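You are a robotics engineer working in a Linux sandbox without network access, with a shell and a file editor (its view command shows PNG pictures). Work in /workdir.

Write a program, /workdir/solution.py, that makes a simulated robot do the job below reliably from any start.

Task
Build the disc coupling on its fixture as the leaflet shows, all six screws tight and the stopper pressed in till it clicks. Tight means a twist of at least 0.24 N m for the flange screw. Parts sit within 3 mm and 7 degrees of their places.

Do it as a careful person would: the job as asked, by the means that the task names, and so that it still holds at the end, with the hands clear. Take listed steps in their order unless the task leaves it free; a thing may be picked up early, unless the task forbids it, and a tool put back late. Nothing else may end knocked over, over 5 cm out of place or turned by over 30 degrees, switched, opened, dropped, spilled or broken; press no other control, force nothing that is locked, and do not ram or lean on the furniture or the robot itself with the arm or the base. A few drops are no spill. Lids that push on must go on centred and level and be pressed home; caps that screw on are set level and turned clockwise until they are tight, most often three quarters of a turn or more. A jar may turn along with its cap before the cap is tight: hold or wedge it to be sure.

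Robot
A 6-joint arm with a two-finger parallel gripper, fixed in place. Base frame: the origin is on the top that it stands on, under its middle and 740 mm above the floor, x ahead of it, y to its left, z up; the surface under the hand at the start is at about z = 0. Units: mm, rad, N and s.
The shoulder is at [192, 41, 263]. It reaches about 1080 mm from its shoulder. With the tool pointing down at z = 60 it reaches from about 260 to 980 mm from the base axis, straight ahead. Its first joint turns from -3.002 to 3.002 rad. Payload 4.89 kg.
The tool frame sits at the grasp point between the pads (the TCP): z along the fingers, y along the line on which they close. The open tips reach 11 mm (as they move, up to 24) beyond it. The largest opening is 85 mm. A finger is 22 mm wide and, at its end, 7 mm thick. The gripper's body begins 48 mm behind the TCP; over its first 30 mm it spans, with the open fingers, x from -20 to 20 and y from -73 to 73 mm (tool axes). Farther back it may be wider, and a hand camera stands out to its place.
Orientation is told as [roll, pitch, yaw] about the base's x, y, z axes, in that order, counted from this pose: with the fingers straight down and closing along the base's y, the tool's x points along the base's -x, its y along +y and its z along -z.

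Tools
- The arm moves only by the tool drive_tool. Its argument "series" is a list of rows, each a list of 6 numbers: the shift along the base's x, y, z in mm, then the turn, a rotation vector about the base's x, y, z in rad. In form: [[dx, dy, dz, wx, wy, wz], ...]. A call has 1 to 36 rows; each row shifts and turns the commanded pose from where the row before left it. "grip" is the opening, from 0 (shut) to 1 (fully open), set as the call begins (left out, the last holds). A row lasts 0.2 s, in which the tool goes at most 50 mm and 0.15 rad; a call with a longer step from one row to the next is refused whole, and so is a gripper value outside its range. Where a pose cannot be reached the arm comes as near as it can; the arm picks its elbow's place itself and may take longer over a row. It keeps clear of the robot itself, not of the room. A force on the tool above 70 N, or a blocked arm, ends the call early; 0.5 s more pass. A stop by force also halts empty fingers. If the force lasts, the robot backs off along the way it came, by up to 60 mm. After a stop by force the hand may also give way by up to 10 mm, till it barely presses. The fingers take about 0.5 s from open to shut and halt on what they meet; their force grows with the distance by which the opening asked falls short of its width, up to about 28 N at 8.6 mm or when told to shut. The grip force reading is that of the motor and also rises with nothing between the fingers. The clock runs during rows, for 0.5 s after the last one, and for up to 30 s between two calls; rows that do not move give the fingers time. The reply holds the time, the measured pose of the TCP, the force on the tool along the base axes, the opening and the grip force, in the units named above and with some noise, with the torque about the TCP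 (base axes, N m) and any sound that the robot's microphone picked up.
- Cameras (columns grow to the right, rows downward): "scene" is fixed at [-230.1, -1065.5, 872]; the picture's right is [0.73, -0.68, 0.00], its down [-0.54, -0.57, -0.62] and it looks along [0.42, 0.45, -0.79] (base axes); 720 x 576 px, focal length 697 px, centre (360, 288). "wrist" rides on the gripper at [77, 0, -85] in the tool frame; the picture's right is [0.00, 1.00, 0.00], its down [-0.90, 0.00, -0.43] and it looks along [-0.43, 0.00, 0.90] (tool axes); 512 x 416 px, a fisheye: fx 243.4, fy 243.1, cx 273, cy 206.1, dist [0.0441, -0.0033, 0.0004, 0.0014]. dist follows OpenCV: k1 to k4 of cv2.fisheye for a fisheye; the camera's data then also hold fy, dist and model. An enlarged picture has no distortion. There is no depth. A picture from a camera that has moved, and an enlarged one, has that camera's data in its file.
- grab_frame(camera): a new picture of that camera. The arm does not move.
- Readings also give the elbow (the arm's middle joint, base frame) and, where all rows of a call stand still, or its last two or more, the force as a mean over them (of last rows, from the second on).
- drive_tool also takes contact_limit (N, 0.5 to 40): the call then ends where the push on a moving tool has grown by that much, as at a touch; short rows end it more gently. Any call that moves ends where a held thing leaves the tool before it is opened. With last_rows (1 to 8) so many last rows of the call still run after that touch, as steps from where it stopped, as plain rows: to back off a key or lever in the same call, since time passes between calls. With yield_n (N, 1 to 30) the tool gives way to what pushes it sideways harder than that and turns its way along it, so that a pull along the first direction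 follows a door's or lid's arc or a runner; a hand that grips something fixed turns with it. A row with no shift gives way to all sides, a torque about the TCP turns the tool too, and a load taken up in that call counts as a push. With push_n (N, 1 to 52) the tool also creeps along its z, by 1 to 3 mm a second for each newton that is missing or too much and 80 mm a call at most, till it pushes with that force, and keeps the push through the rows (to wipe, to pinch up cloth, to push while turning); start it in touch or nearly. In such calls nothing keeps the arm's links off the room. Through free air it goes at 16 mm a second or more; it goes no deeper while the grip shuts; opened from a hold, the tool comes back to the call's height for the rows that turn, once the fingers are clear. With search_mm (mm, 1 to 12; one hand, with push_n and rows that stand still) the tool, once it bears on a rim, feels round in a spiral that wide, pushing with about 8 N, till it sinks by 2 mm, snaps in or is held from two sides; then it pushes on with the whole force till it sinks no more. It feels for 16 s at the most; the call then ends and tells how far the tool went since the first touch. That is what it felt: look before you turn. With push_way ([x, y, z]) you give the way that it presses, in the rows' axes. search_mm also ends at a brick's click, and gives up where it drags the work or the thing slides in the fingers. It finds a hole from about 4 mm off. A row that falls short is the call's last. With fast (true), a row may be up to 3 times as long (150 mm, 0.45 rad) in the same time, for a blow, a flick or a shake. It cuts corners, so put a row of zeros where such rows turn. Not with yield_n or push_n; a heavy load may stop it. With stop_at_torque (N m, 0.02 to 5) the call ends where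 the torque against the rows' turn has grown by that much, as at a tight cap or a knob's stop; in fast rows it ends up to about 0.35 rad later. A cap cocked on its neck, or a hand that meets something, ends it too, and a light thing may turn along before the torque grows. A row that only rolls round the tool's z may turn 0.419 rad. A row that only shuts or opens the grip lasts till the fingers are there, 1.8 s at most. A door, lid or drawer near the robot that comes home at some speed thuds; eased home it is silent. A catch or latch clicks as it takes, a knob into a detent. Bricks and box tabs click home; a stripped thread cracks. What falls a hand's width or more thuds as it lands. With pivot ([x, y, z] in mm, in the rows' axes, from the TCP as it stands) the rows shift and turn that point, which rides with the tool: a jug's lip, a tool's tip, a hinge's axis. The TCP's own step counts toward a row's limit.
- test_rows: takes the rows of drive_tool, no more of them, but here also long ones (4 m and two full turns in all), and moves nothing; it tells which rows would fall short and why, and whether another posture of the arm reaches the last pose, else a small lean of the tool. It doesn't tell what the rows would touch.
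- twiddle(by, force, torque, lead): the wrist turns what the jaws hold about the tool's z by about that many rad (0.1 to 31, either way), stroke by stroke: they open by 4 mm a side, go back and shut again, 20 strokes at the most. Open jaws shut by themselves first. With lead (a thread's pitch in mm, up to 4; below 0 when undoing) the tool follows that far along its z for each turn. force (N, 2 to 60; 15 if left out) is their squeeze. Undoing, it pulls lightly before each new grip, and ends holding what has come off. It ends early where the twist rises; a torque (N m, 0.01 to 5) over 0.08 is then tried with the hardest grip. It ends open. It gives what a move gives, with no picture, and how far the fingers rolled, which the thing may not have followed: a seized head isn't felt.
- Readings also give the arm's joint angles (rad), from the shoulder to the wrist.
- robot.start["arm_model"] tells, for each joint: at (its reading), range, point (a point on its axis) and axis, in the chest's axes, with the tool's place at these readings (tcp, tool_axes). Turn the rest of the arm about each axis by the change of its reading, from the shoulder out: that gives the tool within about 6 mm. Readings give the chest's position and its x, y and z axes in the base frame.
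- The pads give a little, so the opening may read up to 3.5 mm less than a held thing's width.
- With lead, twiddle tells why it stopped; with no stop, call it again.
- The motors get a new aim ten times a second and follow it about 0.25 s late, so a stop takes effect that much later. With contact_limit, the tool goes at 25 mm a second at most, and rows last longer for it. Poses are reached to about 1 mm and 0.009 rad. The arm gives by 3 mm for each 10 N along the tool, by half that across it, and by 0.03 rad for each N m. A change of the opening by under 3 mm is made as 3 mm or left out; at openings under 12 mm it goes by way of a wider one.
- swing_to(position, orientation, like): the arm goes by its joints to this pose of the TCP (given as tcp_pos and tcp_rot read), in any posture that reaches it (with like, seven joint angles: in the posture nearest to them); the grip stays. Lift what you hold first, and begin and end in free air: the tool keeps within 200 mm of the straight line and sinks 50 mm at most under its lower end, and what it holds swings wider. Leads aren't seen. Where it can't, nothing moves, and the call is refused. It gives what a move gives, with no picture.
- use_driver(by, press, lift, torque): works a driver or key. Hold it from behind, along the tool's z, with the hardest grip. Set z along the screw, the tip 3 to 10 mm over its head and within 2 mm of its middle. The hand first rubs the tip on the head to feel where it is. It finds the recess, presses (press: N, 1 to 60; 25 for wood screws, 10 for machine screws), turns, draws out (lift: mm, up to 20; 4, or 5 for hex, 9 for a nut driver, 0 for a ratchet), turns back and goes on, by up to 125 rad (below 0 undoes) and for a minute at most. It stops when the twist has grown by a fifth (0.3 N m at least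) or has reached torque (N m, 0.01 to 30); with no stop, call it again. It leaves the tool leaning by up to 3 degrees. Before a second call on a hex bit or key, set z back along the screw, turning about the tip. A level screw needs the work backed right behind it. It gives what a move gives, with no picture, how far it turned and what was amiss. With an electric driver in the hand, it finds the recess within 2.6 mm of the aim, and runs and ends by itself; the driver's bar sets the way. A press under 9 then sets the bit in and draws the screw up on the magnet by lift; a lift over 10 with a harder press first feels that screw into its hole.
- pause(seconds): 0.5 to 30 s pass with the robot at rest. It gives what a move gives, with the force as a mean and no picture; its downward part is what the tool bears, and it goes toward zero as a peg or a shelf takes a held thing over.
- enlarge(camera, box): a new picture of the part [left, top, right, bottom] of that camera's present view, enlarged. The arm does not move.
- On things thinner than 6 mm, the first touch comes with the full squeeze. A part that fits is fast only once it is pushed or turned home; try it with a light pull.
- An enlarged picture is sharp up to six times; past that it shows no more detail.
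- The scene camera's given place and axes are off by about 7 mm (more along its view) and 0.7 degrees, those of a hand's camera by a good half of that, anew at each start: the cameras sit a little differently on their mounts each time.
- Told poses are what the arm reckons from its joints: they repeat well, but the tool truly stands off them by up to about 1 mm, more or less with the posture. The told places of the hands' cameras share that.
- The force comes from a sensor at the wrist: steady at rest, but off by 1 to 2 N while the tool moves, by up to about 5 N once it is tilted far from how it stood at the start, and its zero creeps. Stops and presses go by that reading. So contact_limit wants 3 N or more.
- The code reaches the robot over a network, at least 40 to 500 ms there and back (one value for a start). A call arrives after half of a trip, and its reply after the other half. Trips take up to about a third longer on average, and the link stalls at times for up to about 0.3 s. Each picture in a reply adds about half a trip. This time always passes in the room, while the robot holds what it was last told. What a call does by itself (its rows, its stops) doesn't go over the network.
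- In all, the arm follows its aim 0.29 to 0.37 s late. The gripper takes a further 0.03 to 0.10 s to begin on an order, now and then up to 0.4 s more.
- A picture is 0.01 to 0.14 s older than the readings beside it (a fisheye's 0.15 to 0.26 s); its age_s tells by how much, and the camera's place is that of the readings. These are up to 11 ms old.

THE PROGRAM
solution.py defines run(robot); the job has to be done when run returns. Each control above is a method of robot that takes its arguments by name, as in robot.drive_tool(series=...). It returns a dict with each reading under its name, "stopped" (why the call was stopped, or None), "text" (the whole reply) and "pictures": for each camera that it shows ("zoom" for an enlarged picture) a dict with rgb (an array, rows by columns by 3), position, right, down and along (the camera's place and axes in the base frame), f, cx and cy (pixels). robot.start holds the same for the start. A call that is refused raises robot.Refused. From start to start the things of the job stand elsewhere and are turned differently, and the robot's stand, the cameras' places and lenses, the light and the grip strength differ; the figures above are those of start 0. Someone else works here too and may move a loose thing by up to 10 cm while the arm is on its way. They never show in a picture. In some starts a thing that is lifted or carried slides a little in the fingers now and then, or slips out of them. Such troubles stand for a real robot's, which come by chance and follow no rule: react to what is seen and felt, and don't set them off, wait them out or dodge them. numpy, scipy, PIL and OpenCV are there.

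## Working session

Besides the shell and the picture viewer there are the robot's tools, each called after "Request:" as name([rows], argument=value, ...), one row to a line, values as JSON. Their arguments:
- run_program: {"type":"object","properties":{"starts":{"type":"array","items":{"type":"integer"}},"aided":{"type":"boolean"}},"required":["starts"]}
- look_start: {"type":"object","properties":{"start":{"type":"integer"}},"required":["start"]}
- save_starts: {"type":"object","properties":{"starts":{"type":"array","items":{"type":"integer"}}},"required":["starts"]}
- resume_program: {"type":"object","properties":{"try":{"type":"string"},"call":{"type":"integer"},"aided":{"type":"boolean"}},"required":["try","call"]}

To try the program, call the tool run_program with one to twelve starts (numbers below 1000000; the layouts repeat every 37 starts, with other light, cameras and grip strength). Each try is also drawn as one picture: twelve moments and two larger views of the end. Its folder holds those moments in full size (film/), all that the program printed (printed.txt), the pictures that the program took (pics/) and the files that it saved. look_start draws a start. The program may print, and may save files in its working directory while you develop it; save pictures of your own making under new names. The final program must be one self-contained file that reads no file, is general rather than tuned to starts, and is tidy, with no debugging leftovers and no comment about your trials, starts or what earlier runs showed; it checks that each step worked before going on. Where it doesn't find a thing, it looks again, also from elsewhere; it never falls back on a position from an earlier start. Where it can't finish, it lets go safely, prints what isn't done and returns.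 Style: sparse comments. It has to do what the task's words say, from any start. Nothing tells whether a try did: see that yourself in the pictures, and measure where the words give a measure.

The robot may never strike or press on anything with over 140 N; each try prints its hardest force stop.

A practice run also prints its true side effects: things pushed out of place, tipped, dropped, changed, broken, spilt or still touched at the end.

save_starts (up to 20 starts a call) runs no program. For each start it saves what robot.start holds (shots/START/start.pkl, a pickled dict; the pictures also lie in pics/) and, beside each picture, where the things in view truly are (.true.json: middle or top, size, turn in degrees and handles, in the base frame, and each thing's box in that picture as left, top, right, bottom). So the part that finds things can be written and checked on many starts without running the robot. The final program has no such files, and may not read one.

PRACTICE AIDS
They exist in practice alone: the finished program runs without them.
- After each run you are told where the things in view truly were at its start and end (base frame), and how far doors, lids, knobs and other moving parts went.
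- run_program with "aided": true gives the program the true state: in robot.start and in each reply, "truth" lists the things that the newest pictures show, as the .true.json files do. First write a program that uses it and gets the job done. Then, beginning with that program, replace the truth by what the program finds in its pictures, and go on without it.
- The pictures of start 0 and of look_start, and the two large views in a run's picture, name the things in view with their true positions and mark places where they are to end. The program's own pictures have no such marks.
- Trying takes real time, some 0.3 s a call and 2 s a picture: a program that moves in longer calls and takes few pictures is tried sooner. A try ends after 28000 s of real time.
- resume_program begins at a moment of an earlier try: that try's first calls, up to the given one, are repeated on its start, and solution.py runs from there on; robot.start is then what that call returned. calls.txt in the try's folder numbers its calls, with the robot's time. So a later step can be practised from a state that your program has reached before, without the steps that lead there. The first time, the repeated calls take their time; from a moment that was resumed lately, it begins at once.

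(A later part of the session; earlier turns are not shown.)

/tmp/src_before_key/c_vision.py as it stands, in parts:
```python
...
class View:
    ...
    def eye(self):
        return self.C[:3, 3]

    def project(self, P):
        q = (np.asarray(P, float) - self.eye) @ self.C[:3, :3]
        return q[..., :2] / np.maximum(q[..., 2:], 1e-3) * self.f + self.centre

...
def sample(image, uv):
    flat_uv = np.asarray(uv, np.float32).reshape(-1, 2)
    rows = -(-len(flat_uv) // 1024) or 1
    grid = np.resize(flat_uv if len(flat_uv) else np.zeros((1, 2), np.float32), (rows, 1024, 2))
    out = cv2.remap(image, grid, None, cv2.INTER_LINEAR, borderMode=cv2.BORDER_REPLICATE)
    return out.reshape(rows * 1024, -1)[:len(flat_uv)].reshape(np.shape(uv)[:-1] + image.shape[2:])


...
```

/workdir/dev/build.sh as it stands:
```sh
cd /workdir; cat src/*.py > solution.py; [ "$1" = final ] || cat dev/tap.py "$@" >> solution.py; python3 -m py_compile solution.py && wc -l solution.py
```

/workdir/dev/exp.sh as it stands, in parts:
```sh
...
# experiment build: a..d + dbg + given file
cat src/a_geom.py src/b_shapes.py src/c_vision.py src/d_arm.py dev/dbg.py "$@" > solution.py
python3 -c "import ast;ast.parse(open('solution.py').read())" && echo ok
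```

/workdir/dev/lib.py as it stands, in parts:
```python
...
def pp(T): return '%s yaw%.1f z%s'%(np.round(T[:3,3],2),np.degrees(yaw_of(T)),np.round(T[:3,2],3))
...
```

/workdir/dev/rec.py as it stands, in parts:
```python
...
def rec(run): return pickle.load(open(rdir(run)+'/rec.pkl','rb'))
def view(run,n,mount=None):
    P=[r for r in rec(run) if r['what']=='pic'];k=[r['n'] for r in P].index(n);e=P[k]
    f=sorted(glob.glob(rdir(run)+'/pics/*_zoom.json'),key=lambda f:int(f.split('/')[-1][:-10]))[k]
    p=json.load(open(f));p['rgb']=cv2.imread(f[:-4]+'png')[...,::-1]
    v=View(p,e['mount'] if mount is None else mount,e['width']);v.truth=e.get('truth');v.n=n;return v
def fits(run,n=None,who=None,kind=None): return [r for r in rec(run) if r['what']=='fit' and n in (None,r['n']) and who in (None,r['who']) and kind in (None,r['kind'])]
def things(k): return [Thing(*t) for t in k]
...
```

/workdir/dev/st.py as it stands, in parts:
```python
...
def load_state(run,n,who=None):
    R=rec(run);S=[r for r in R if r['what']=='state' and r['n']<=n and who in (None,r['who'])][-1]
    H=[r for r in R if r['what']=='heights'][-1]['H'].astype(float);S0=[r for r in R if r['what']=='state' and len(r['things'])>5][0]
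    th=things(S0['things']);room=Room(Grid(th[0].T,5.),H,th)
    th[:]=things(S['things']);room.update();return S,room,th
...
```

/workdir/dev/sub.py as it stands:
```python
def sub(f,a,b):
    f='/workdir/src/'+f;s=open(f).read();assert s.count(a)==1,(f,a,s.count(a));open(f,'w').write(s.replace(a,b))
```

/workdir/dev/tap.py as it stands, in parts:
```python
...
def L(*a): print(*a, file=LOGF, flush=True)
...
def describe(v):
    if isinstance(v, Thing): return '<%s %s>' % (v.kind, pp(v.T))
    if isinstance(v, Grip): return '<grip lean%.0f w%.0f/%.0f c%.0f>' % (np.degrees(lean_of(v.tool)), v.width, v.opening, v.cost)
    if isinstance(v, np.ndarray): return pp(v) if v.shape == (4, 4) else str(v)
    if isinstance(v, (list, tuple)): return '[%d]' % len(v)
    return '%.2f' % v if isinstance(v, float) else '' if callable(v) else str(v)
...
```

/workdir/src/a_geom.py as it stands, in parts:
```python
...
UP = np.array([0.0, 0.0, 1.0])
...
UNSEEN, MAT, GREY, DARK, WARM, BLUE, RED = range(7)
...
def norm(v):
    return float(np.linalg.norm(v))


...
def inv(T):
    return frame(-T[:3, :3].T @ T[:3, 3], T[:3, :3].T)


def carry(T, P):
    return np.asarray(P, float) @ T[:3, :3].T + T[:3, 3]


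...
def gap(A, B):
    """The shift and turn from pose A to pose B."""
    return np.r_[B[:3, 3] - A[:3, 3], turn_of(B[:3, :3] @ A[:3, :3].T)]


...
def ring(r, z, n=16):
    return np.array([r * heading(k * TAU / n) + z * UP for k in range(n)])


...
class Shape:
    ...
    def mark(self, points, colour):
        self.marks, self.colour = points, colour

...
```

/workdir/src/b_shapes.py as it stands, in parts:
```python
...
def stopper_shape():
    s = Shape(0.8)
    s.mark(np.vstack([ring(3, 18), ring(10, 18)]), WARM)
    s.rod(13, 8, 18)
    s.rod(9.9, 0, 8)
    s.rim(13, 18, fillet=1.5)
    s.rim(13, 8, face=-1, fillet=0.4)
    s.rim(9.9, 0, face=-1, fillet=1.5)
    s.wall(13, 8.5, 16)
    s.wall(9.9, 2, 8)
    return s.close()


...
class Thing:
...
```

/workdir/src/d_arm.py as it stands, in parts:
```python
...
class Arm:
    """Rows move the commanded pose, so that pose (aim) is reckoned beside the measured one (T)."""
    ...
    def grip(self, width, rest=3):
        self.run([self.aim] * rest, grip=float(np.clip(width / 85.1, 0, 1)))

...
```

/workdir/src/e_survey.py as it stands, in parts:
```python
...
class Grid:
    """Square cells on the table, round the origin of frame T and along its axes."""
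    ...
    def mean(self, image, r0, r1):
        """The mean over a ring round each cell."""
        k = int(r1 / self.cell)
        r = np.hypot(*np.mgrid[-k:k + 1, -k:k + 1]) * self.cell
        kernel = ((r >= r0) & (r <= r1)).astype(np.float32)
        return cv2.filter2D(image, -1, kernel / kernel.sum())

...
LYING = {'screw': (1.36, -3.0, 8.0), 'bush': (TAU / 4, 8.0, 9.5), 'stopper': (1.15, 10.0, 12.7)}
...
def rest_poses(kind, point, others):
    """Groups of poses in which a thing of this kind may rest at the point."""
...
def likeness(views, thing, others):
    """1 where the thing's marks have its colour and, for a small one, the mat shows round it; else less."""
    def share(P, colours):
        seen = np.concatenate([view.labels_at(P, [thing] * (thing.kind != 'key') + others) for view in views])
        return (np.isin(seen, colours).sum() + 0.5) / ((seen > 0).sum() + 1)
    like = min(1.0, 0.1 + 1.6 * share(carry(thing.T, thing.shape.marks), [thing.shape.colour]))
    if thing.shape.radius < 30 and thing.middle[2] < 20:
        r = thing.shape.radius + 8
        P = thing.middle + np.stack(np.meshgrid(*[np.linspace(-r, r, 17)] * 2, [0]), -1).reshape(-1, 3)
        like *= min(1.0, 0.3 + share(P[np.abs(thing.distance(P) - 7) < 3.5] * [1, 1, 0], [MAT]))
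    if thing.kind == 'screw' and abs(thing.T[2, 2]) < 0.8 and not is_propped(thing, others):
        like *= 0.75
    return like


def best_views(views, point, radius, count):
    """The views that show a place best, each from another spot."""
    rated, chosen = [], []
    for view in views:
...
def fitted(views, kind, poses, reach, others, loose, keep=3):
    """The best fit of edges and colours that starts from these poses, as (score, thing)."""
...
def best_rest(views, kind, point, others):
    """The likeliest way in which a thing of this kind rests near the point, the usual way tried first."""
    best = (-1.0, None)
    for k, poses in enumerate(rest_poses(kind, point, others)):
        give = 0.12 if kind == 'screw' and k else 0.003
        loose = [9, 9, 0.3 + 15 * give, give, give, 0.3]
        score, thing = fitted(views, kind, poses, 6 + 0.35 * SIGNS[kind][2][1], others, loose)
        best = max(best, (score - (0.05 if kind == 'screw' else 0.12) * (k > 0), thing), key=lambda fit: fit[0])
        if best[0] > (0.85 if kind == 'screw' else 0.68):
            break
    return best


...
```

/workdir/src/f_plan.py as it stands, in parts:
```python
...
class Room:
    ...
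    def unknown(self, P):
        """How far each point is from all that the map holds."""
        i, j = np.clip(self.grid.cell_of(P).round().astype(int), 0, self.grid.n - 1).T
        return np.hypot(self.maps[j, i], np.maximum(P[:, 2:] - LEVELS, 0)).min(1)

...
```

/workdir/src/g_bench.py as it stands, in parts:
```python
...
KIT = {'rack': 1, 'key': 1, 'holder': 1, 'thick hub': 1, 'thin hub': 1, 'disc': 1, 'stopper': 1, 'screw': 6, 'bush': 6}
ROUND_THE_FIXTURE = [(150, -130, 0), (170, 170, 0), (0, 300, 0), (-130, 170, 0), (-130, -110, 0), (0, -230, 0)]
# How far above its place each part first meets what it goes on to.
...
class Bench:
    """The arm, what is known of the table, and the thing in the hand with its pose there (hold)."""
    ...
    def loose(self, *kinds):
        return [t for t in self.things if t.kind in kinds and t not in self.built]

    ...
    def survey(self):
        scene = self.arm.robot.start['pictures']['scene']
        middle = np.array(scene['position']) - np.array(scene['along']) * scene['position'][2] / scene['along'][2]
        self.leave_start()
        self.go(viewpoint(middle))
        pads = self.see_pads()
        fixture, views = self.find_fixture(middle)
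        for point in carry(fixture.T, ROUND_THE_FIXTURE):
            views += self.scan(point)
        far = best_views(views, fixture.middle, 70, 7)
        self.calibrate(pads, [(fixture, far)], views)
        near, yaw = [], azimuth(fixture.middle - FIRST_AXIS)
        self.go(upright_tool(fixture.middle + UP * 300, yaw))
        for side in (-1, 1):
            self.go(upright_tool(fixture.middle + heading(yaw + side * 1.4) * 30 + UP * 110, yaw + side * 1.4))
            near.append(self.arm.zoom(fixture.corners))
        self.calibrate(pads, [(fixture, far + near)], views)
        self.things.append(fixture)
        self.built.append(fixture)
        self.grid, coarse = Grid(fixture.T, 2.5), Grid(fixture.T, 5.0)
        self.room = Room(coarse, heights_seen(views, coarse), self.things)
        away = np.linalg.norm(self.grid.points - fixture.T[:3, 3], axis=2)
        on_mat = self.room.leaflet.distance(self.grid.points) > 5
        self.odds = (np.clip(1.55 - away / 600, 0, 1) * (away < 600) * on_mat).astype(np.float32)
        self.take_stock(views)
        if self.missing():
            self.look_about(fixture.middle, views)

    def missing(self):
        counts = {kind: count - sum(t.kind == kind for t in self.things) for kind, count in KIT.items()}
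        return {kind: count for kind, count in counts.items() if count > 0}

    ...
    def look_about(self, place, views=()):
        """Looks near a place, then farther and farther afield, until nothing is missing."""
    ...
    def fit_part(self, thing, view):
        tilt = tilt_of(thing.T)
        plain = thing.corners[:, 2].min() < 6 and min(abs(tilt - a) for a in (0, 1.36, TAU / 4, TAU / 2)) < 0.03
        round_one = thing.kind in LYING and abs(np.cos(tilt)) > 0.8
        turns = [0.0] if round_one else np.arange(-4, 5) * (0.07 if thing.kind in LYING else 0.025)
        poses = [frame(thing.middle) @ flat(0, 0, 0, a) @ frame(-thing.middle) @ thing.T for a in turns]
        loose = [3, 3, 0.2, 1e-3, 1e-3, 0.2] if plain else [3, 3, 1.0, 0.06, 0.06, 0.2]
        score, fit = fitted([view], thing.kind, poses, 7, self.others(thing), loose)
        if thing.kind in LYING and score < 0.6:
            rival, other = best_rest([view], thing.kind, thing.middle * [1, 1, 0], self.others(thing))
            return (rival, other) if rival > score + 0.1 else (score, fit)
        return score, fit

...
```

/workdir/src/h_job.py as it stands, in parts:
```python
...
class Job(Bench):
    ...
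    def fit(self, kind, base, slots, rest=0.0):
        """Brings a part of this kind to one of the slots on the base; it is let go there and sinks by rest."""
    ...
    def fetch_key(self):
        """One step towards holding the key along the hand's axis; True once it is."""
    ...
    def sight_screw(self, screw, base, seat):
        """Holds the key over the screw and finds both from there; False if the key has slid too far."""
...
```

```bash
cd /workdir/dev; python3 - <<'E'
from sub import sub
sub('g_bench.py',"""        middle = np.array(scene['position']) - np.array(scene['along']) * scene['position'][2] / scene['along'][2]
""","""        eye, along = np.array(scene['position']), np.array(scene['along'])
        middle = (eye - along * (eye[2] - SCENE_AIM) / along[2]) * [1, 1, 0]
""")
sub('g_bench.py',"""ROUND_THE_FIXTURE =""","""# The search starts where the scene camera's axis is this high over the table.
SCENE_AIM = 115.0
ROUND_THE_FIXTURE =""")
E
grep -n "persist  fitting a stopper" ../runs/025_start44/log.txt; n=$(grep -n "persist  fitting a stopper" ../runs/025_start44/log.txt | head -1 | cut -d: -f1); tail -n +$n ../runs/025_start44/log.txt | grep -v "pic cpu" | sed -E 's/ j6 [-0-9.]+//; s/ T\[[^]]*\]//; s/ cpu[0-9.]+ dt[0-9.]+//' | cut -c1-190 | head -90
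```

```text
1793:  > persist  fitting a stopper 14
  > persist  fitting a stopper 14
  > fetch stopper [24]
  > take <stopper [ 637.1 -619.8   -0. ] y0.0 z[-0.0, 0.0, 1.0]> <grip lean0 w26/42 c0>
#882 t1677 fit>fetch>take>go [series=11 grip=0.49] [637.1, -619.8, 71.0] F[1.07, -0.05, -0.73] w42.4 g0 
    fitted(fit_part) stopper score 0.89 moved [0.31 0.35 0.04] [0.0, 0.0, 0.0] err[ 0.4 -0.5  0. ] tilt0
#884 t1679 fit>fetch>take [series=3] [637.1, -619.5, 44.7] F[0.65, -0.22, -0.27] w42.4 g0 
#885 t1680 fit>fetch>take [series=4 contact_limit=5] [637.8, -619.8, 33.1] F[1.1, -0.1, -0.4] w42.4 g0 
#886 t1682 fit>fetch>take>grip [series=3 grip=0.00] [637.8, -619.8, 33.3] F[0.94, -0.16, -0.1] w25.9 g31 
#887 t1684 fit>fetch>take>rise [series=5] [637.6, -619.5, 79.3] F[1.5, -0.2, -1.0] w25.9 g31 
  < take None hold [ 0.5 -0.  33.3] y149.9 z[0.0, -0.002, -1.0]
  < fetch True
  > check_hold 
    refine(check_hold) stopper score 0.86 moved [ 0.12 -0.02  0.06] [0.001, 0.002, -0.0] err[0.3 0.  0.2] tilt0
  < check_hold True hold [ 0.3  0.  33.2] y149.9 z[-0.002, -0.002, -1.0]
  > insert <thin hub [ 679.7 -382.1   57.9] y42.9 z[0.0, 0.0, 1.0]> [ 679.7 -382.1   81.9] y12.9 z[0.0, 0.0, 1.0] 8.00 6.50
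#889 t1687 fit>insert>go [series=13] [674.5, -414.8, 134.8] F[1.3, -0.5, -0.8] w0.0 g25 heard: thud | stopped in row 9: the held thing left the tool; the commanded pose is now the measured o
  < insert !! the stopper slipped from the fingers
  > look_about [ 674.5 -414.8  134.8]
#890 t1689 fit>look_about>scan>go [series=7 grip=1.00] [696.5, -429.9, 355.1] F[0.76, 0.43, 0.16] w85.1 g0 
    fitted(take_stock) rack score 0.96 moved [-0.14  0.19  0.01] [-0.0, -0.0, -0.0] 
    found stopper 0.73 [ 393.  -152.4   -0. ] y-0.0 z[-0.0, -0.0, 1.0] err[-233.   392.6   -0. ] tilt180
  < look_about None
  > fetch stopper [24]
  > take <stopper [ 393.  -152.4   -0. ] y-0.0 z[-0.0, -0.0, 1.0]> <grip lean29 w26/42 c6>
#897 t1696 fit>fetch>take>go [series=13 grip=0.49] [400.3, -154.2, 73.8] F[0.84, -0.69, -1.81] w41.9 g0 
    fitted(fit_part) stopper score 0.93 moved [-3.64  3.86 -0.03] [0.0, -0.0, 0.0] err[-236.7  396.5   -0. ] tilt180
#899 t1698 fit>fetch>take [series=3] [396.8, -150.4, 45.3] F[0.47, -0.69, -1.57] w41.9 g0 
#900 t1699 fit>fetch>take [series=3 contact_limit=5] [396.6, -150.4, 35.7] F[-0.2, 0.0, -2.1] w41.9 g0 
#901 t1701 fit>fetch>take>grip [series=3 grip=0.00] [396.7, -150.4, 35.7] F[-0.29, 0.02, -1.72] w28.0 g31 
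#902 t1703 fit>fetch>take>grip [series=3 grip=0.49] [396.7, -150.4, 35.7] F[-0.38, 0.0, -1.86] w41.9 g0 
#903 t1704 fit>fetch>take>rise [series=2] [396.4, -150.4, 73.3] F[-0.2, -0.6, -1.9] w41.9 g0 
  < take !! the fingers missed the stopper
  < fetch !! the fingers missed the stopper
  > look_about [ 389.34 -148.55    8.97]
#904 t1707 fit>look_about>scan>go [series=11 grip=1.00] [482.7, -221.0, 354.8] F[1.51, 0.08, -0.4] w85.1 g0 
    found stopper 0.50 [ 387.9 -149.3    0. ] y-0.0 z[-0.0, 0.0, 1.0] err[-238.1  395.7    0. ] tilt180
  < look_about None
  > fetch stopper [24]
  > take <stopper [ 387.9 -149.3    0. ] y-0.0 z[-0.0, 0.0, 1.0]> <grip lean29 w26/42 c6>
#911 t1715 fit>fetch>take>go [series=17 grip=0.49] [386.1, -156.5, 73.8] F[2.49, 0.08, -0.63] w41.6 g0 
    fitted(fit_part) stopper score 0.77 moved [ 1.29  0.69 -0.02] [-0.0, 0.0, -0.0] err[-236.8  396.4   -0. ] tilt180
#913 t1717 fit>fetch>take [series=3] [387.0, -155.8, 45.4] F[1.98, 0.37, -0.53] w41.6 g0 
#914 t1718 fit>fetch>take [series=3 contact_limit=5] [386.9, -156.0, 35.6] F[1.7, 1.1, 0.5] w41.6 g0 
#915 t1720 fit>fetch>take>grip [series=3 grip=0.00] [387.0, -156.0, 35.7] F[1.79, 0.89, 0.73] w28.0 g31 
#916 t1722 fit>fetch>take>grip [series=3 grip=0.49] [387.0, -156.0, 35.6] F[1.84, 0.85, 0.7] w41.9 g0 
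#917 t1723 fit>fetch>take>rise [series=2] [387.0, -155.8, 74.1] F[1.4, 1.2, -0.5] w41.9 g0 
  < take !! the fingers missed the stopper
  < fetch !! the fingers missed the stopper
  > look_about [ 389.18 -148.56    8.99]
#918 t1727 fit>look_about>scan>go [series=17 grip=1.00] [482.9, -221.1, 354.9] F[1.13, -0.56, -0.57] w85.1 g0 
    found stopper 0.49 [ 388.2 -149.3    0. ] y-0.0 z[-0.0, 0.0, 1.0] err[-237.8  395.7    0. ] tilt180
  < look_about None
  > fetch stopper [24]
  > take <stopper [ 388.2 -149.3    0. ] y-0.0 z[-0.0, 0.0, 1.0]> <grip lean29 w26/42 c6>
#925 t1734 fit>fetch>take>go [series=12 grip=0.49] [392.2, -155.9, 73.3] F[1.59, 0.15, -2.05] w41.9 g0 
    fitted(fit_part) stopper score 0.80 moved [ 1.02  1.01 -0.02] [-0.0, -0.0, 0.0] err[-236.8  396.7   -0. ] tilt180
#927 t1736 fit>fetch>take [series=3] [393.1, -154.6, 45.3] F[0.96, 0.32, -1.23] w41.9 g0 
#928 t1738 fit>fetch>take [series=3 contact_limit=5] [393.0, -154.7, 35.7] F[0.7, 0.1, -0.3] w41.9 g0 
#929 t1739 fit>fetch>take>grip [series=3 grip=0.00] [393.0, -154.7, 35.7] F[1.39, -0.36, 0.17] w26.9 g31 
#930 t1741 fit>fetch>take>rise [series=5] [392.8, -154.5, 81.5] F[0.7, 0.0, -2.1] w26.9 g31 
  < take None hold [-11.    0.   34.8] y116.8 z[0.488, -0.0, -0.873]
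  < fetch True
  > check_hold 
    refine(check_hold) stopper score 0.69 moved [ 0.24 -0.38  0.01] [0.005, 0.003, -0.0] err[-236.7  397.    45.5] tilt180
  < check_hold True hold [-11.4   0.   34.6] y116.8 z[0.483, 0.0, -0.875]
  > insert <thin hub [ 679.7 -382.1   57.9] y42.9 z[0.0, 0.0, 1.0]> [ 679.7 -382.1   81.9] y12.9 z[0.0, 0.0, 1.0] 8.00 6.50
#932 t1746 fit>insert>go [series=18] [684.1, -387.0, 135.6] F[0.85, -0.37, -1.98] w26.9 g30 
  > check_hold 
    refine(check_hold) stopper score 0.69 moved [-0.05  0.04 -0.08] [0.002, 0.002, -0.0] err[ 53.9 163.6  99.9] tilt180
  < check_hold True hold [-11.3   0.   34.7] y116.9 z[0.481, -0.0, -0.877]
    refine(refit) thin hub score 0.92 moved [ 0.33 -0.09  0.07] [0.0, -0.0, -0.009] err[ 1.1  0.8 -0. ] tilt0
#935 t1748 fit>insert [series=2] [684.2, -386.9, 135.5] F[0.4, -0.3, -1.6] w26.9 g31 
  > lower [ 680.1 -382.2   82. ] y12.3 z[0.0, 0.0, 1.0] 8.00
#936 t1750 fit>insert>lower [series=3] [684.6, -386.9, 130.3] F[0.54, 0.13, -1.38] w26.9 g31 
#937 t1751 fit>insert>lower [series=8 contact_limit=6] [684.8, -387.1, 125.7] F[1.0, -0.1, -0.7] w26.9 g31 stopped in row 6: the force on the tool changed by as much as was asked; the comman
  < lower 7.90
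#938 t1753 fit>insert>rise [series=4] [684.4, -386.9, 135.9] F[0.2, 0.1, -2.3] w26.9 g31 
#939 t1754 fit>insert>go [series=3] [685.0, -387.1, 135.8] F[0.46, -0.25, -1.11] w26.9 g31 
  > check_hold 
    refine(check_hold) stopper score 0.67 moved [ 0.03 -0.01 -0.04] [0.002, 0.002, -0.0] err[ 54.9 163.2  99.9] tilt180
  < check_hold True hold [-11.4   0.   34.7] y116.9 z[0.478, 0.0, -0.878]
    refine(refit) thin hub score 0.91 moved [ 0.24 -0.33  0.13] [0.0, -0.0, -0.009] err[1.  0.6 0. ] tilt0
#942 t1756 fit>insert [series=2] [684.4, -387.5, 135.5] F[1.2, 0.1, -1.5] w26.9 g31 
  > lower [ 680.  -382.4   82. ] y12.3 z[0.0, 0.0, 1.0] 8.00
#943 t1758 fit>insert>lower [series=3] [684.6, -387.6, 129.2] F[1.07, -0.67, -0.93] w26.9 g31 
#944 t1760 fit>insert>lower [series=8 contact_limit=6] [684.4, -387.5, 125.6] F[1.1, -0.9, 0.2] w26.9 g31 stopped in row 5: the force on the tool changed by as much as was asked; the command
  < lower 7.68
#945 t1777 fit>insert [series=2 push_n=8 search_mm=3 push_way=[0, 0, -1]] [686.9, -389.3, 125.6] F[0.8, 0.12, 6.59] w26.9 g30 the tool went since the first touch: [2.4, -1.9, -0.1]
#946 t1779 fit>insert>rise [series=4] [685.9, -389.9, 134.1] F[0.8, -0.2, -2.3] w26.9 g31 
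#947 t1781 fit>insert>go [series=7] [684.6, -387.4, 136.2] F[1.27, -0.4, -1.76] w26.9 g31 
```

View /workdir/runs/025_start44/film.png

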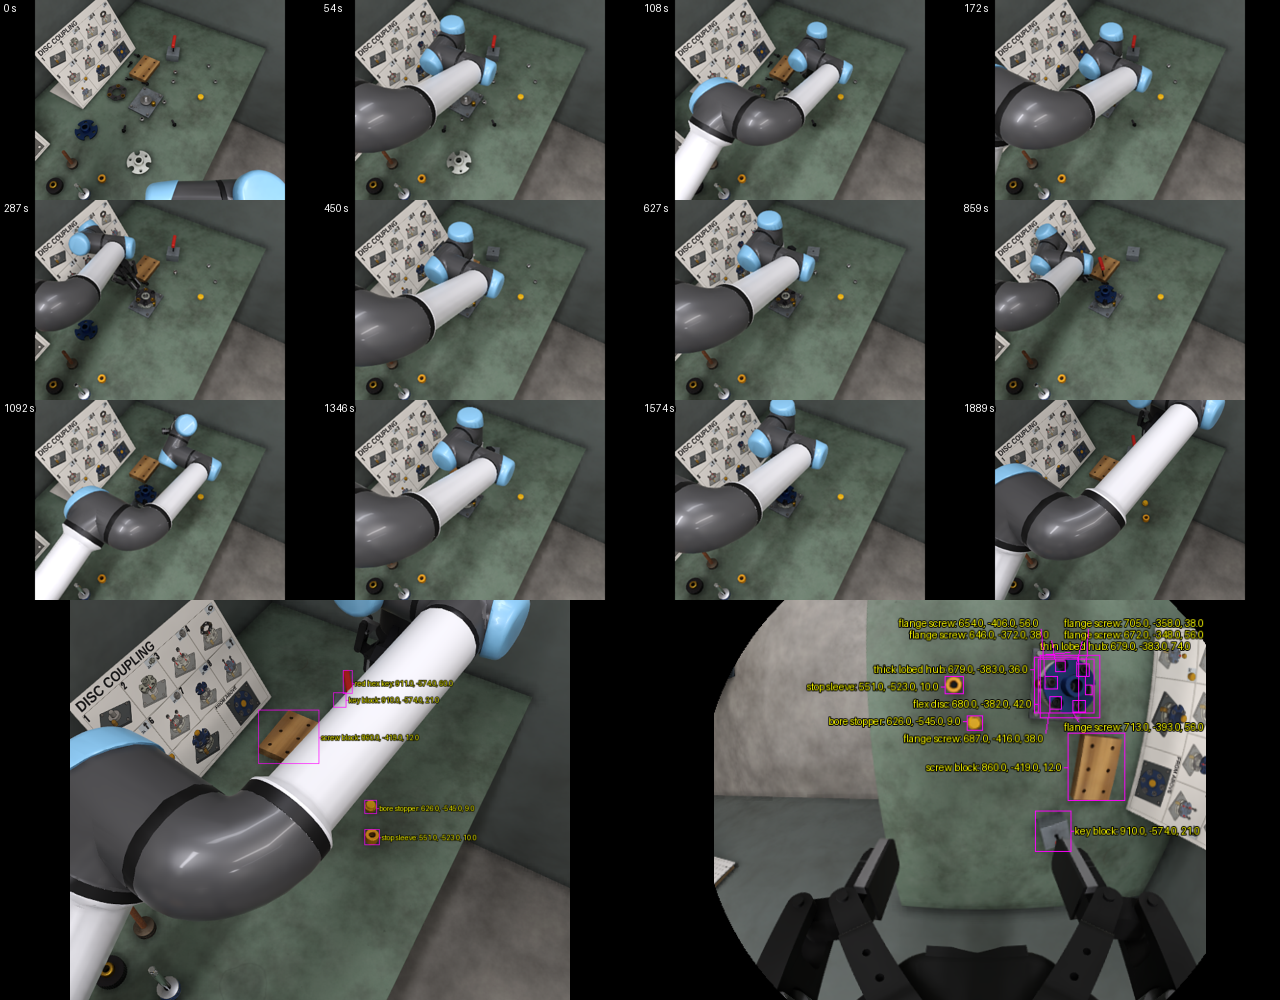

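```bash
cd /workdir/dev; python3 rec.py 25:44 891r 892r 893r 894r 895r 896r 898 883 h330 c4
```

```text
(no output)
```

View /workdir/v/o.png

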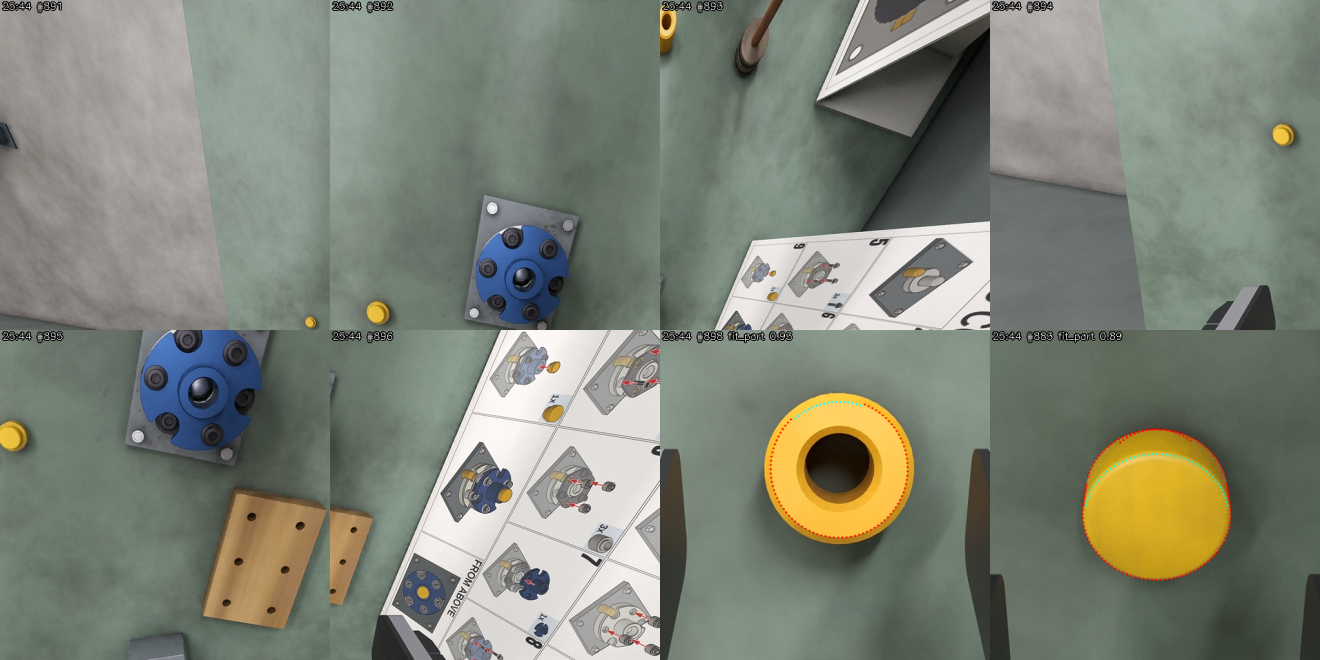

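```bash
cd /workdir/dev; for f in ../runs/02[1-9]*/log.txt; do awk -v f=$(basename $(dirname $f)) '/take>grip.*grip=0.00/{g=$2} /^#/{if($2 ~ /^t[0-9]/) last=$0} /< (take|insert|set_down|fetch|lower|stroke|move_key).* !! .*slipped/{ if(last!=prev) {print f, $5,$6,$7, "grip",g, "|", last}; prev=last}' $f; done | sed -E 's/ j6 [-0-9.]+//; s/ [FT]\[[^]]*\]//g; s/ cpu[0-9.]+ dt[0-9.]+//' | cut -c1-220; ls
```

```text
021_start7 bush slipped from grip t1017 | #581 t1024 fit_bushes>fit>insert>go [series=34] [665.3, -506.4, 110.6] w0.0 g22 stopped in row 22: the held thing left the tool; the commanded pose is now the measured one
024_start83 screw slipped from grip t337 | #196 t339 fit>fetch>take>rise [series=5] [296.5, -476.9, 71.9] w0.0 g26 stopped in row 5: the held thing left the tool; the commanded pose is now the measured one
024_start83 bush slipped from grip t976 | #521 t980 fit_bushes>fit>insert>go [series=8] [195.8, -608.6, 90.1] w0.0 g27 stopped in row 4: the held thing left the tool; the commanded pose is now the measured one
024_start94 thin hub slipped grip t839 | #493 t841 fit>fetch>take>rise [series=5] [347.1, -444.9, 84.1] w0.0 g18 stopped in row 5: the held thing left the tool; the commanded pose is now the measured one
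024_start94 screw slipped from grip t921 | #545 t928 fetch>set_aside>set_down>lower [series=7 contact_limit=4] [22.1, -602.1, 40.5] w0.0 g16 stopped in row 3: the force on the tool changed by as much as was asked; the co
024_start94 screw slipped from grip t1000 | #576 t1002 fetch>set_aside>take>rise [series=5] [-37.5, -700.1, 74.2] w0.0 g22 stopped in row 5: the held thing left the tool; the commanded pose is now the measured one
025_start44 stopper slipped from grip t1682 | #889 t1687 fit>insert>go [series=13] [674.5, -414.8, 134.8] w0.0 g25 heard: thud | stopped in row 9: the held thing left the tool; the commanded pose is now the measured one
025_start83 screw slipped from grip t938 | #523 t940 fit>fetch>take>rise [series=5] [328.9, -864.1, 72.4] w0.0 g24 stopped in row 5: the held thing left the tool; the commanded pose is now the measured one
ba.json
ba.py
ba1.py
ba2.py
ba3.py
build.sh
cal0.py
dbg.py
e1.py
e10.py
e2.py
e3.py
e4.py
e5.py
e6.py
e7.py
e8.py
e9.py
e_common.py
exp.sh
flt.sh
ld.py
lg.py
lib.py
mk.sh
mock.py
mont.py
only_survey.py
rec.py
sm.py
sq.py
st.py
sub.py
sv.py
t1.py
t10.py
t11.py
t12.py
t13.py
t14.py
t15.py
t16.py
t17.py
t18.py
t19.py
t2.py
t20.py
t21.py
t22.py
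t23.py
t24.py
t25.py
t3.py
t30.py
t31.py
t32.py
t33.py
t4.py
t40.py
t41.py
t42.py
t43.py
t44.py
t45.py
t46.py
t47.py
t48.py
t5.py
t50.py
t6.py
t7.py
t8.py
t9.py
tap.py
tg.py
x0.py
```

```bash
cd /workdir/dev; python3 - <<'E'
from sub import sub
sub('b_shapes.py',"s.mark(np.vstack([ring(3, 18), ring(10, 18)]), WARM)","s.mark(np.vstack([ring(r, z) for r in (1.5, 4) for z in (0, 18)]), WARM)")
sub('e_survey.py',"""        best = max(best, (score - (0.05 if kind == 'screw' else 0.12) * (k > 0), thing), key=lambda fit: fit[0])
        if best[0] > (0.85 if kind == 'screw' else 0.68):""","""        best = max(best, (score - (0.12 if kind == 'bush' else 0.05) * (k > 0), thing), key=lambda fit: fit[0])
        if best[0] > {'screw': 0.85, 'stopper': 1.0}.get(kind, 0.68):""")
sub('g_bench.py',"if thing.kind in LYING and score < 0.6:","if thing.kind == 'stopper' or thing.kind in LYING and score < 0.6:")
sub('g_bench.py',"""            self.look_about(fixture.middle, views)
""","""            self.look_about(fixture.middle, views)
        if not self.missing():
            self.odds[self.room.unknown(self.grid.points.reshape(-1, 3)).reshape(away.shape) < 3] *= 0.6
""")
E
cat > t51.py <<'E'
from st import *
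run='25:44';S,room,th=load_state(run,890,'look_about')
V=[view(run,n) for n in range(891,897)];grid=Grid(th[0].T,2.5)
known=[t for t in th if t.kind!='stopper']
for p in ([626,-545,0],[389,-149,0]):
    p=np.array(p,float);ch=best_views(V,p+UP*15,25,3)
    for k,poses in enumerate(rest_poses('stopper',p,[])):
        s,t=fitted(ch,'stopper',poses,10,[],[9,9,.3,.003,.003,.3]);print(p,k,len(ch),'%.2f'%s,pp(t.T),likeness(ch,t,[]))
for n in (883,898):
    v=view(run,n);f=fits(run,n)[-1];p=f['T'][:3,3]*[1,1,0]
    for k,poses in enumerate(rest_poses('stopper',p,[])):
        s,t=fitted([v],'stopper',poses,10,[],[9,9,.3,.003,.003,.3]);print(n,k,'%.2f'%s,pp(t.T),likeness([v],t,[]))
E
cat lib.py | head -20; bash build.sh; python3 t51.py; cat t41.py sq.py | head -60
```

```text
import sys,glob;sys.path.insert(0,'/workdir/dev')
from ld import *
exec(''.join(open(f).read() for f in sorted(glob.glob('/workdir/src/*.py'))))
np.set_printoptions(precision=3,suppress=True,linewidth=170)
CAL=np.array([-1.0805,-0.1731,5.0831,0.0046,0,-0.0053]);M0=MOUNT@frame(CAL[:3],turn(CAL[3:]))
def overlay(v,shapes,T,blockers=(),gain=1.0,scale=1,im=None,col=(0,0,255)):
    if im is None:
        im=np.clip(255*(v.rgb[...,::-1]/255.)**(1/gain),0,255).astype(np.uint8)
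        im=cv2.resize(im,None,fx=scale,fy=scale,interpolation=cv2.INTER_CUBIC)
    P,uv,n,w=traced(v,shapes,T,blockers)
    for u,k in zip(uv,w): cv2.circle(im,tuple(np.round(((u+.5)*scale-.5)*16).astype(int)),16,col if k>0.5 else (255,255,0),-1,cv2.LINE_AA,4)
    return im
def pp(T): return '%s yaw%.1f z%s'%(np.round(T[:3,3],2),np.degrees(yaw_of(T)),np.round(T[:3,2],3))
def tool(r): return frame(r['tcp_pos'],Rotation.from_euler('xyz',r['tcp_rot']).as_matrix()@DOWN)
import json,time
def truth(s): return json.load(open(f'/workdir/shots/{s%37}/pics/000_scene.true.json'))['things']
def hitpoint(s):
    p=pickle.load(open(f'/workdir/shots/{s}/start.pkl','rb'))['pictures']['scene'];return p['position']-np.array(p['along'])*p['position'][2]/p['along'][2]
NAMES={'thick lobed hub':'thick hub','thin lobed hub':'thin hub','flex disc':'disc','spacer bush':'bush','flange screw':'screw','bore stopper':'stopper'}
def why(room,tool,widths,skip,rise=46):
2371 solution.py
[ 626. -545.    0.] 0 1 0.71 [ 626.34 -541.89   -0.  ] yaw0.0 z[-0.  0.  1.] 1.0
[ 626. -545.    0.] 1 1 0.76 [ 622.85 -554.18    8.6 ] yaw73.5 z[0.259 0.875 0.408] 1.0
[ 626. -545.    0.] 2 1 0.79 [ 626.2  -544.97   18.  ] yaw-180.0 z[ 0.  0. -1.] 1.0
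"""redo take_stock for recorded surveys, compare with the truth, store the result"""
from sq import *
for run in sys.argv[1:]:
    t0=time.time();S,V,th,grid,odds,room=setup(run);s=int(run.split(':')[1]);V=V[:42]
    TR=[(NAMES[t['name']],np.array(t['centre'])) for t in truth(s) if t['name'] in NAMES and 'centre' in t]
    known=[th[0]];out=[]
    for kind,count in KIT.items():
        F=find(kind,V,grid,known,count,odds);known+=[t for _,t in F]
        if len(F)<count: out.append('MISSING '+kind)
        for sc,t in F:
            c=[norm(t.middle-p) for k,p in TR if k==kind];e=min(c) if c else 0
            old=min([norm(t.middle-o.middle) for o in th if o.kind==kind],default=99)
            if sc<0.7 or e>3.5 or kind=='rack' or old>3: out.append('%s %.2f e%.1f old%.1f'%(kind,sc,e,old))
    print(run,out,'%.0fs'%(time.time()-t0),flush=True)
    pickle.dump([(t.kind,t.T) for t in known],open(rdir(run)+'/redo.pkl','wb'))
"""replay of a survey's search from its recorded pictures"""
from rec import *
def survey_views(run):
    R=rec(run);P=[r for r in R if r['what']=='pic'];S=[r for r in R if r['what']=='state'][-1]
    m=S['mount']
    return S,[view(run,r['n'],m) for r in P if 'scan' in r['who']]
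def setup(run):
    S,V=survey_views(run);th=things(S['things']);fx=th[0];grid=Grid(fx.T,2.5);coarse=Grid(fx.T,5.)
    room=Room(coarse,heights_seen(V[:42],coarse),[fx])
    away=np.linalg.norm(grid.points-fx.T[:3,3],axis=2);odds=(np.clip(1.55-away/600,0,1)*(away<600)*(room.leaflet.distance(grid.points)>5)).astype(np.float32)
    return S,V,th,grid,odds,roomTraceback (most recent call last):
  File "/workdir/dev/t51.py", line 8, in <module>
    s,t=fitted(ch,'stopper',poses,10,[],[9,9,.3,.003,.003,.3]);print(p,k,len(ch),'%.2f'%s,pp(t.T),likeness(ch,t,[]))
        ~~~~~~^^^^^^^^^^^^^^^^^^^^^^^^^^^^^^^^^^^^^^^^^^^^^^^^
  File "<string>", line 988, in fitted
IndexError: list index out of range
```

```bash
cd /workdir/dev; sed -i 's/for p in (\[626,-545,0\],\[389,-149,0\])/for p in ([393,-152,0],)/; s/ch=best_views(V,p+UP\*15,25,3)/ch=[V[2]]/' t51.py; python3 t51.py
cat > stress.py <<'E'


# ================================================================ practice: drops on purpose, no tightening
import random
RNG = random.Random(); PLAN = [None]; DROPS = {}
_take = Bench.take
def take(self, thing, grip):
    n = DROPS.get(thing.kind, 0)
    most = {'screw': 4, 'bush': 4, 'key': 2, 'stopper': 2}.get(thing.kind, 1)
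    odds = {'screw': 0.4, 'bush': 0.45, 'key': 0.6, 'stopper': 0.9}.get(thing.kind, 0.7)
    PLAN[0] = 'go' if n < most and RNG.random() < odds else None
    return _take(self, thing, grip)
Bench.take = take
_Jtake = Job.take
def jtake(self, thing, grip):
    L('  > take %s %s' % (describe(thing), describe(grip)))
    try: take(self, thing, grip)
    except Mishap as e:
        L('  < take !! %s' % e); raise
    L('  < take None hold ' + pp(self.hold))
Job.take = jtake
_arm_run = Arm.run
def arm_run(self, poses, free=False, **o):
    j = JOB[0]
    if j.held is not None and PLAN[0] and sys._getframe(1).f_code.co_name == 'go':
        PLAN[0] = None; DROPS[j.held.kind] = DROPS.get(j.held.kind, 0) + 1
        d = np.cumsum([norm(gap(a, b)[:3]) + 30 * norm(gap(a, b)[3:]) for a, b in zip([self.aim] + poses, poses)])
        k = int(np.searchsorted(d, RNG.uniform(0, d[-1] * 1.05))) + 1
        _arm_run(self, poses[:k], free, **o)
        local = carry(inv(j.things[0].T), (self.T @ j.hold)[:3, 3])
        L('  DROP %s at %s local %s' % (j.held.kind, pp(self.T @ j.hold), local.round(0)))
        print('drop', j.held.kind, local.round(0))
        self.grip(min(self.width + 14, 85.1), 4); self.grip(0, 4)
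        return False
    return _arm_run(self, poses, free, **o)
Arm.run = arm_run
def stroke(self, screw, base, seat):
    return bool(self.fetch_key() and self.sight_screw(screw, base, seat))
Job.stroke = stroke
_fit = Job.fit
def fit(self, kind, base, slots, rest=0.0):
    try: return _fit(self, kind, base, slots, rest)
    except Trouble as e:
        print('GAVE UP', kind, e); L('GAVE UP', kind, e)
        if kind != 'screw': raise
        KIT[kind] -= 1
        for t in self.loose(kind)[max(KIT[kind] - sum(t.kind == kind for t in self.built), 0):]: self.things.remove(t)
        return Thing(kind, base.T @ slots[0])
Job.fit = fit
_persist = Job.persist
Job.persist = lambda self, step, what, tries=9: _persist(self, step, what, min(tries, 9))
E
cd ..; bash dev/build.sh dev/stress.py
```

```text
[ 393. -152.    0.] 0 1 0.79 [ 392.99 -152.43    0.  ] yaw-0.0 z[-0. -0.  1.] 1.0
[ 393. -152.    0.] 1 1 0.77 [ 380.12 -140.29    8.62] yaw-43.5 z[ 0.662 -0.628  0.409] 1.0
[ 393. -152.    0.] 2 1 0.71 [ 390.78 -150.16   18.  ] yaw180.0 z[-0.  0. -1.] 1.0
883 0 0.89 [ 637.43 -619.47    0.05] yaw0.0 z[ 0. -0.  1.] 1.0
883 1 0.48 [ 646.41 -625.2     8.62] yaw147.8 z[-0.772  0.486  0.409] 1.0
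883 2 0.42 [ 640.02 -621.59   17.99] yaw-180.0 z[ 0.  0. -1.] 1.0
898 0 0.93 [ 389.35 -148.55   -0.08] yaw0.0 z[-0. -0.  1.] 1.0
898 1 0.49 [ 398.58 -149.78    8.62] yaw172.2 z[-0.904  0.124  0.409] 1.0
898 2 0.30 [ 390.57 -148.62   18.01] yaw180.0 z[-0.  0. -1.] 1.0
2422 solution.py
```

```bash
cd /workdir/dev; python3 - <<'E'
from sub import sub
sub('b_shapes.py',"s.mark(np.vstack([ring(r, z) for r in (1.5, 4) for z in (0, 18)]), WARM)","s.mark(np.vstack([ring(r, z) for r in (2, 5, 8) for z in (0, 18)]), WARM)")
sub('e_survey.py',"""        like *= 0.75
    return like
""","""        like *= 0.75
    if thing.kind == 'stopper':
        # It is evenly bright, where a sleeve of the same colour has a dark bore.
        red = sample(views[0].tone, views[0].project(carry(thing.T, thing.shape.marks)))[:, 0]
        like *= min(1.0, np.mean(red > 0.66 * np.percentile(red, 90)) + 0.1) ** 2
    return like
""")
E
sed -i 's/for p in (\[393,-152,0\],)/for p,ch in (([393,-152,0],[V[2]]),([626,-545,0],[V[1]]),([626,-545,0],[V[3]]),([626,-545,0],[V[4]]))/; s/;ch=\[V\[2\]\]//' t51.py; python3 t51.py
cat > t52.py <<'E'
from sq import *
for d in sorted(glob.glob('/workdir/runs/02[1-5]*/rec.pkl')):
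    run=d.split('/')[3];R=rec(run);S=[r for r in R if r['what']=='state' and len(r['things'])>5]
    if not S: continue
    th=things(S[0]['things']);st=[t for t in th if t.kind=='stopper']
    if not st: continue
    P=[r for r in R if r['what']=='pic' and 'scan' in r['who']][:42];V=[view(run,r['n'],S[0]['mount']) for r in P]
    ch=best_views(V,st[0].middle,25,3);s,t=best_rest(ch,'stopper',st[0].middle*[1,1,0],[t for t in th if t is not st[0]])
    out='%s %.2f like %.2f z%.1f'%(run,s,likeness(ch,t,[]),t.T[2,2])
    for f in fits(run,None,'fit_part','stopper')[:1]:
        v=view(run,f['n']);s,t=best_rest([v],'stopper',f['T'][:3,3]*[1,1,0],[]);out+=' close %.2f like %.2f z%.1f'%(s,likeness([v],t,[]),t.T[2,2])
    print(out,flush=True)
E
python3 t52.py
```

```text
[ 393. -152.    0.] 0 1 0.19 [ 392.99 -152.43    0.  ] yaw-0.0 z[-0. -0.  1.] 0.23562934027777782
[ 393. -152.    0.] 1 1 0.35 [ 384.64 -143.56    8.62] yaw-47.3 z[ 0.619 -0.671  0.409] 0.46694444444444444
[ 393. -152.    0.] 2 1 0.22 [ 389.08 -148.17   18.  ] yaw180.0 z[-0.  0. -1.] 0.3354340277777778
[ 626. -545.    0.] 0 1 0.72 [ 626.3  -541.93   -0.  ] yaw0.0 z[0. 0. 1.] 1.0
[ 626. -545.    0.] 1 1 0.70 [ 623.64 -554.48    8.6 ] yaw76.4 z[0.214 0.887 0.408] 1.0
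[ 626. -545.    0.] 2 1 0.79 [ 626.2 -545.    18. ] yaw-180.0 z[ 0.  0. -1.] 1.0
[ 626. -545.    0.] 0 1 0.71 [ 626.34 -541.89   -0.  ] yaw0.0 z[-0.  0.  1.] 1.0
[ 626. -545.    0.] 1 1 0.76 [ 622.85 -554.18    8.6 ] yaw73.5 z[0.259 0.875 0.408] 1.0
[ 626. -545.    0.] 2 1 0.79 [ 626.2  -544.97   18.  ] yaw-180.0 z[ 0.  0. -1.] 1.0
[ 626. -545.    0.] 0 1 0.77 [ 626.4  -545.27    0.  ] yaw0.0 z[-0. -0.  1.] 1.0
[ 626. -545.    0.] 1 1 0.79 [ 625.84 -555.05    8.61] yaw89.3 z[0.011 0.913 0.408] 1.0
[ 626. -545.    0.] 2 1 0.81 [ 626.56 -544.93   18.  ] yaw-180.0 z[-0.  0. -1.] 1.0
883 0 0.89 [ 637.43 -619.47    0.05] yaw0.0 z[ 0. -0.  1.] 1.0
883 1 0.48 [ 646.41 -625.2     8.62] yaw147.8 z[-0.772  0.486  0.409] 1.0
883 2 0.42 [ 640.02 -621.59   17.99] yaw-180.0 z[ 0.  0. -1.] 1.0
898 0 0.19 [ 389.35 -148.55   -0.08] yaw0.0 z[-0. -0.  1.] 0.20626736111111116
898 1 0.45 [ 398.42 -146.43    8.62] yaw-165.9 z[-0.885 -0.222  0.409] 0.9304210069444445
898 2 0.07 [ 390.57 -148.62   18.01] yaw180.0 z[-0.  0. -1.] 0.24585069444444446
021_start0 0.92 like 1.00 z1.0
021_start13 0.97 like 1.00 z1.0 close 0.87 like 1.00 z1.0
021_start23 0.93 like 1.00 z1.0 close 0.85 like 1.00 z1.0
021_start27 0.97 like 1.00 z1.0
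021_start29 0.98 like 1.00 z1.0 close 0.89 like 1.00 z1.0
021_start7 0.87 like 1.00 z1.0
022_start38 0.93 like 1.00 z1.0
022_start39 0.96 like 1.00 z1.0
022_start40 0.97 like 1.00 z1.0
022_start41 0.96 like 1.00 z1.0
022_start42 0.99 like 1.00 z1.0
022_start43 0.97 like 1.00 z1.0
022_start45 0.98 like 1.00 z1.0
022_start46 0.93 like 1.00 z1.0
022_start47 0.92 like 0.94 z1.0
022_start48 0.98 like 1.00 z1.0
022_start51 0.91 like 1.00 z1.0
022_start54 0.96 like 1.00 z1.0
023_start55 0.96 like 1.00 z1.0
023_start56 0.98 like 1.00 z1.0
023_start57 0.97 like 1.00 z1.0
023_start58 0.97 like 1.00 z1.0
023_start59 0.97 like 1.00 z1.0
023_start61 0.94 like 1.00 z1.0
023_start62 0.96 like 1.00 z1.0
023_start63 0.94 like 1.00 z1.0
023_start68 0.91 like 1.00 z1.0
023_start69 0.97 like 1.00 z1.0
023_start70 0.98 like 1.00 z1.0
023_start71 0.94 like 1.00 z1.0
024_start37 0.96 like 1.00 z1.0
024_start44 0.85 like 1.00 z1.0
024_start50 0.97 like 1.00 z1.0 close 0.87 like 1.00 z1.0
024_start64 0.98 like 1.00 z1.0 close 0.91 like 1.00 z1.0
024_start83 0.97 like 1.00 z1.0
024_start94 0.98 like 1.00 z1.0 close 0.82 like 1.00 z1.0
025_start37 0.96 like 1.00 z1.0 close 0.88 like 1.00 z1.0
025_start44 0.86 like 1.00 z1.0 close 0.89 like 1.00 z1.0
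025_start72 0.94 like 1.00 z1.0 close 0.82 like 1.00 z1.0
025_start73 0.96 like 1.00 z1.0 close 0.86 like 1.00 z1.0
025_start83 0.95 like 1.00 z1.0 close 0.88 like 1.00 z1.0
```

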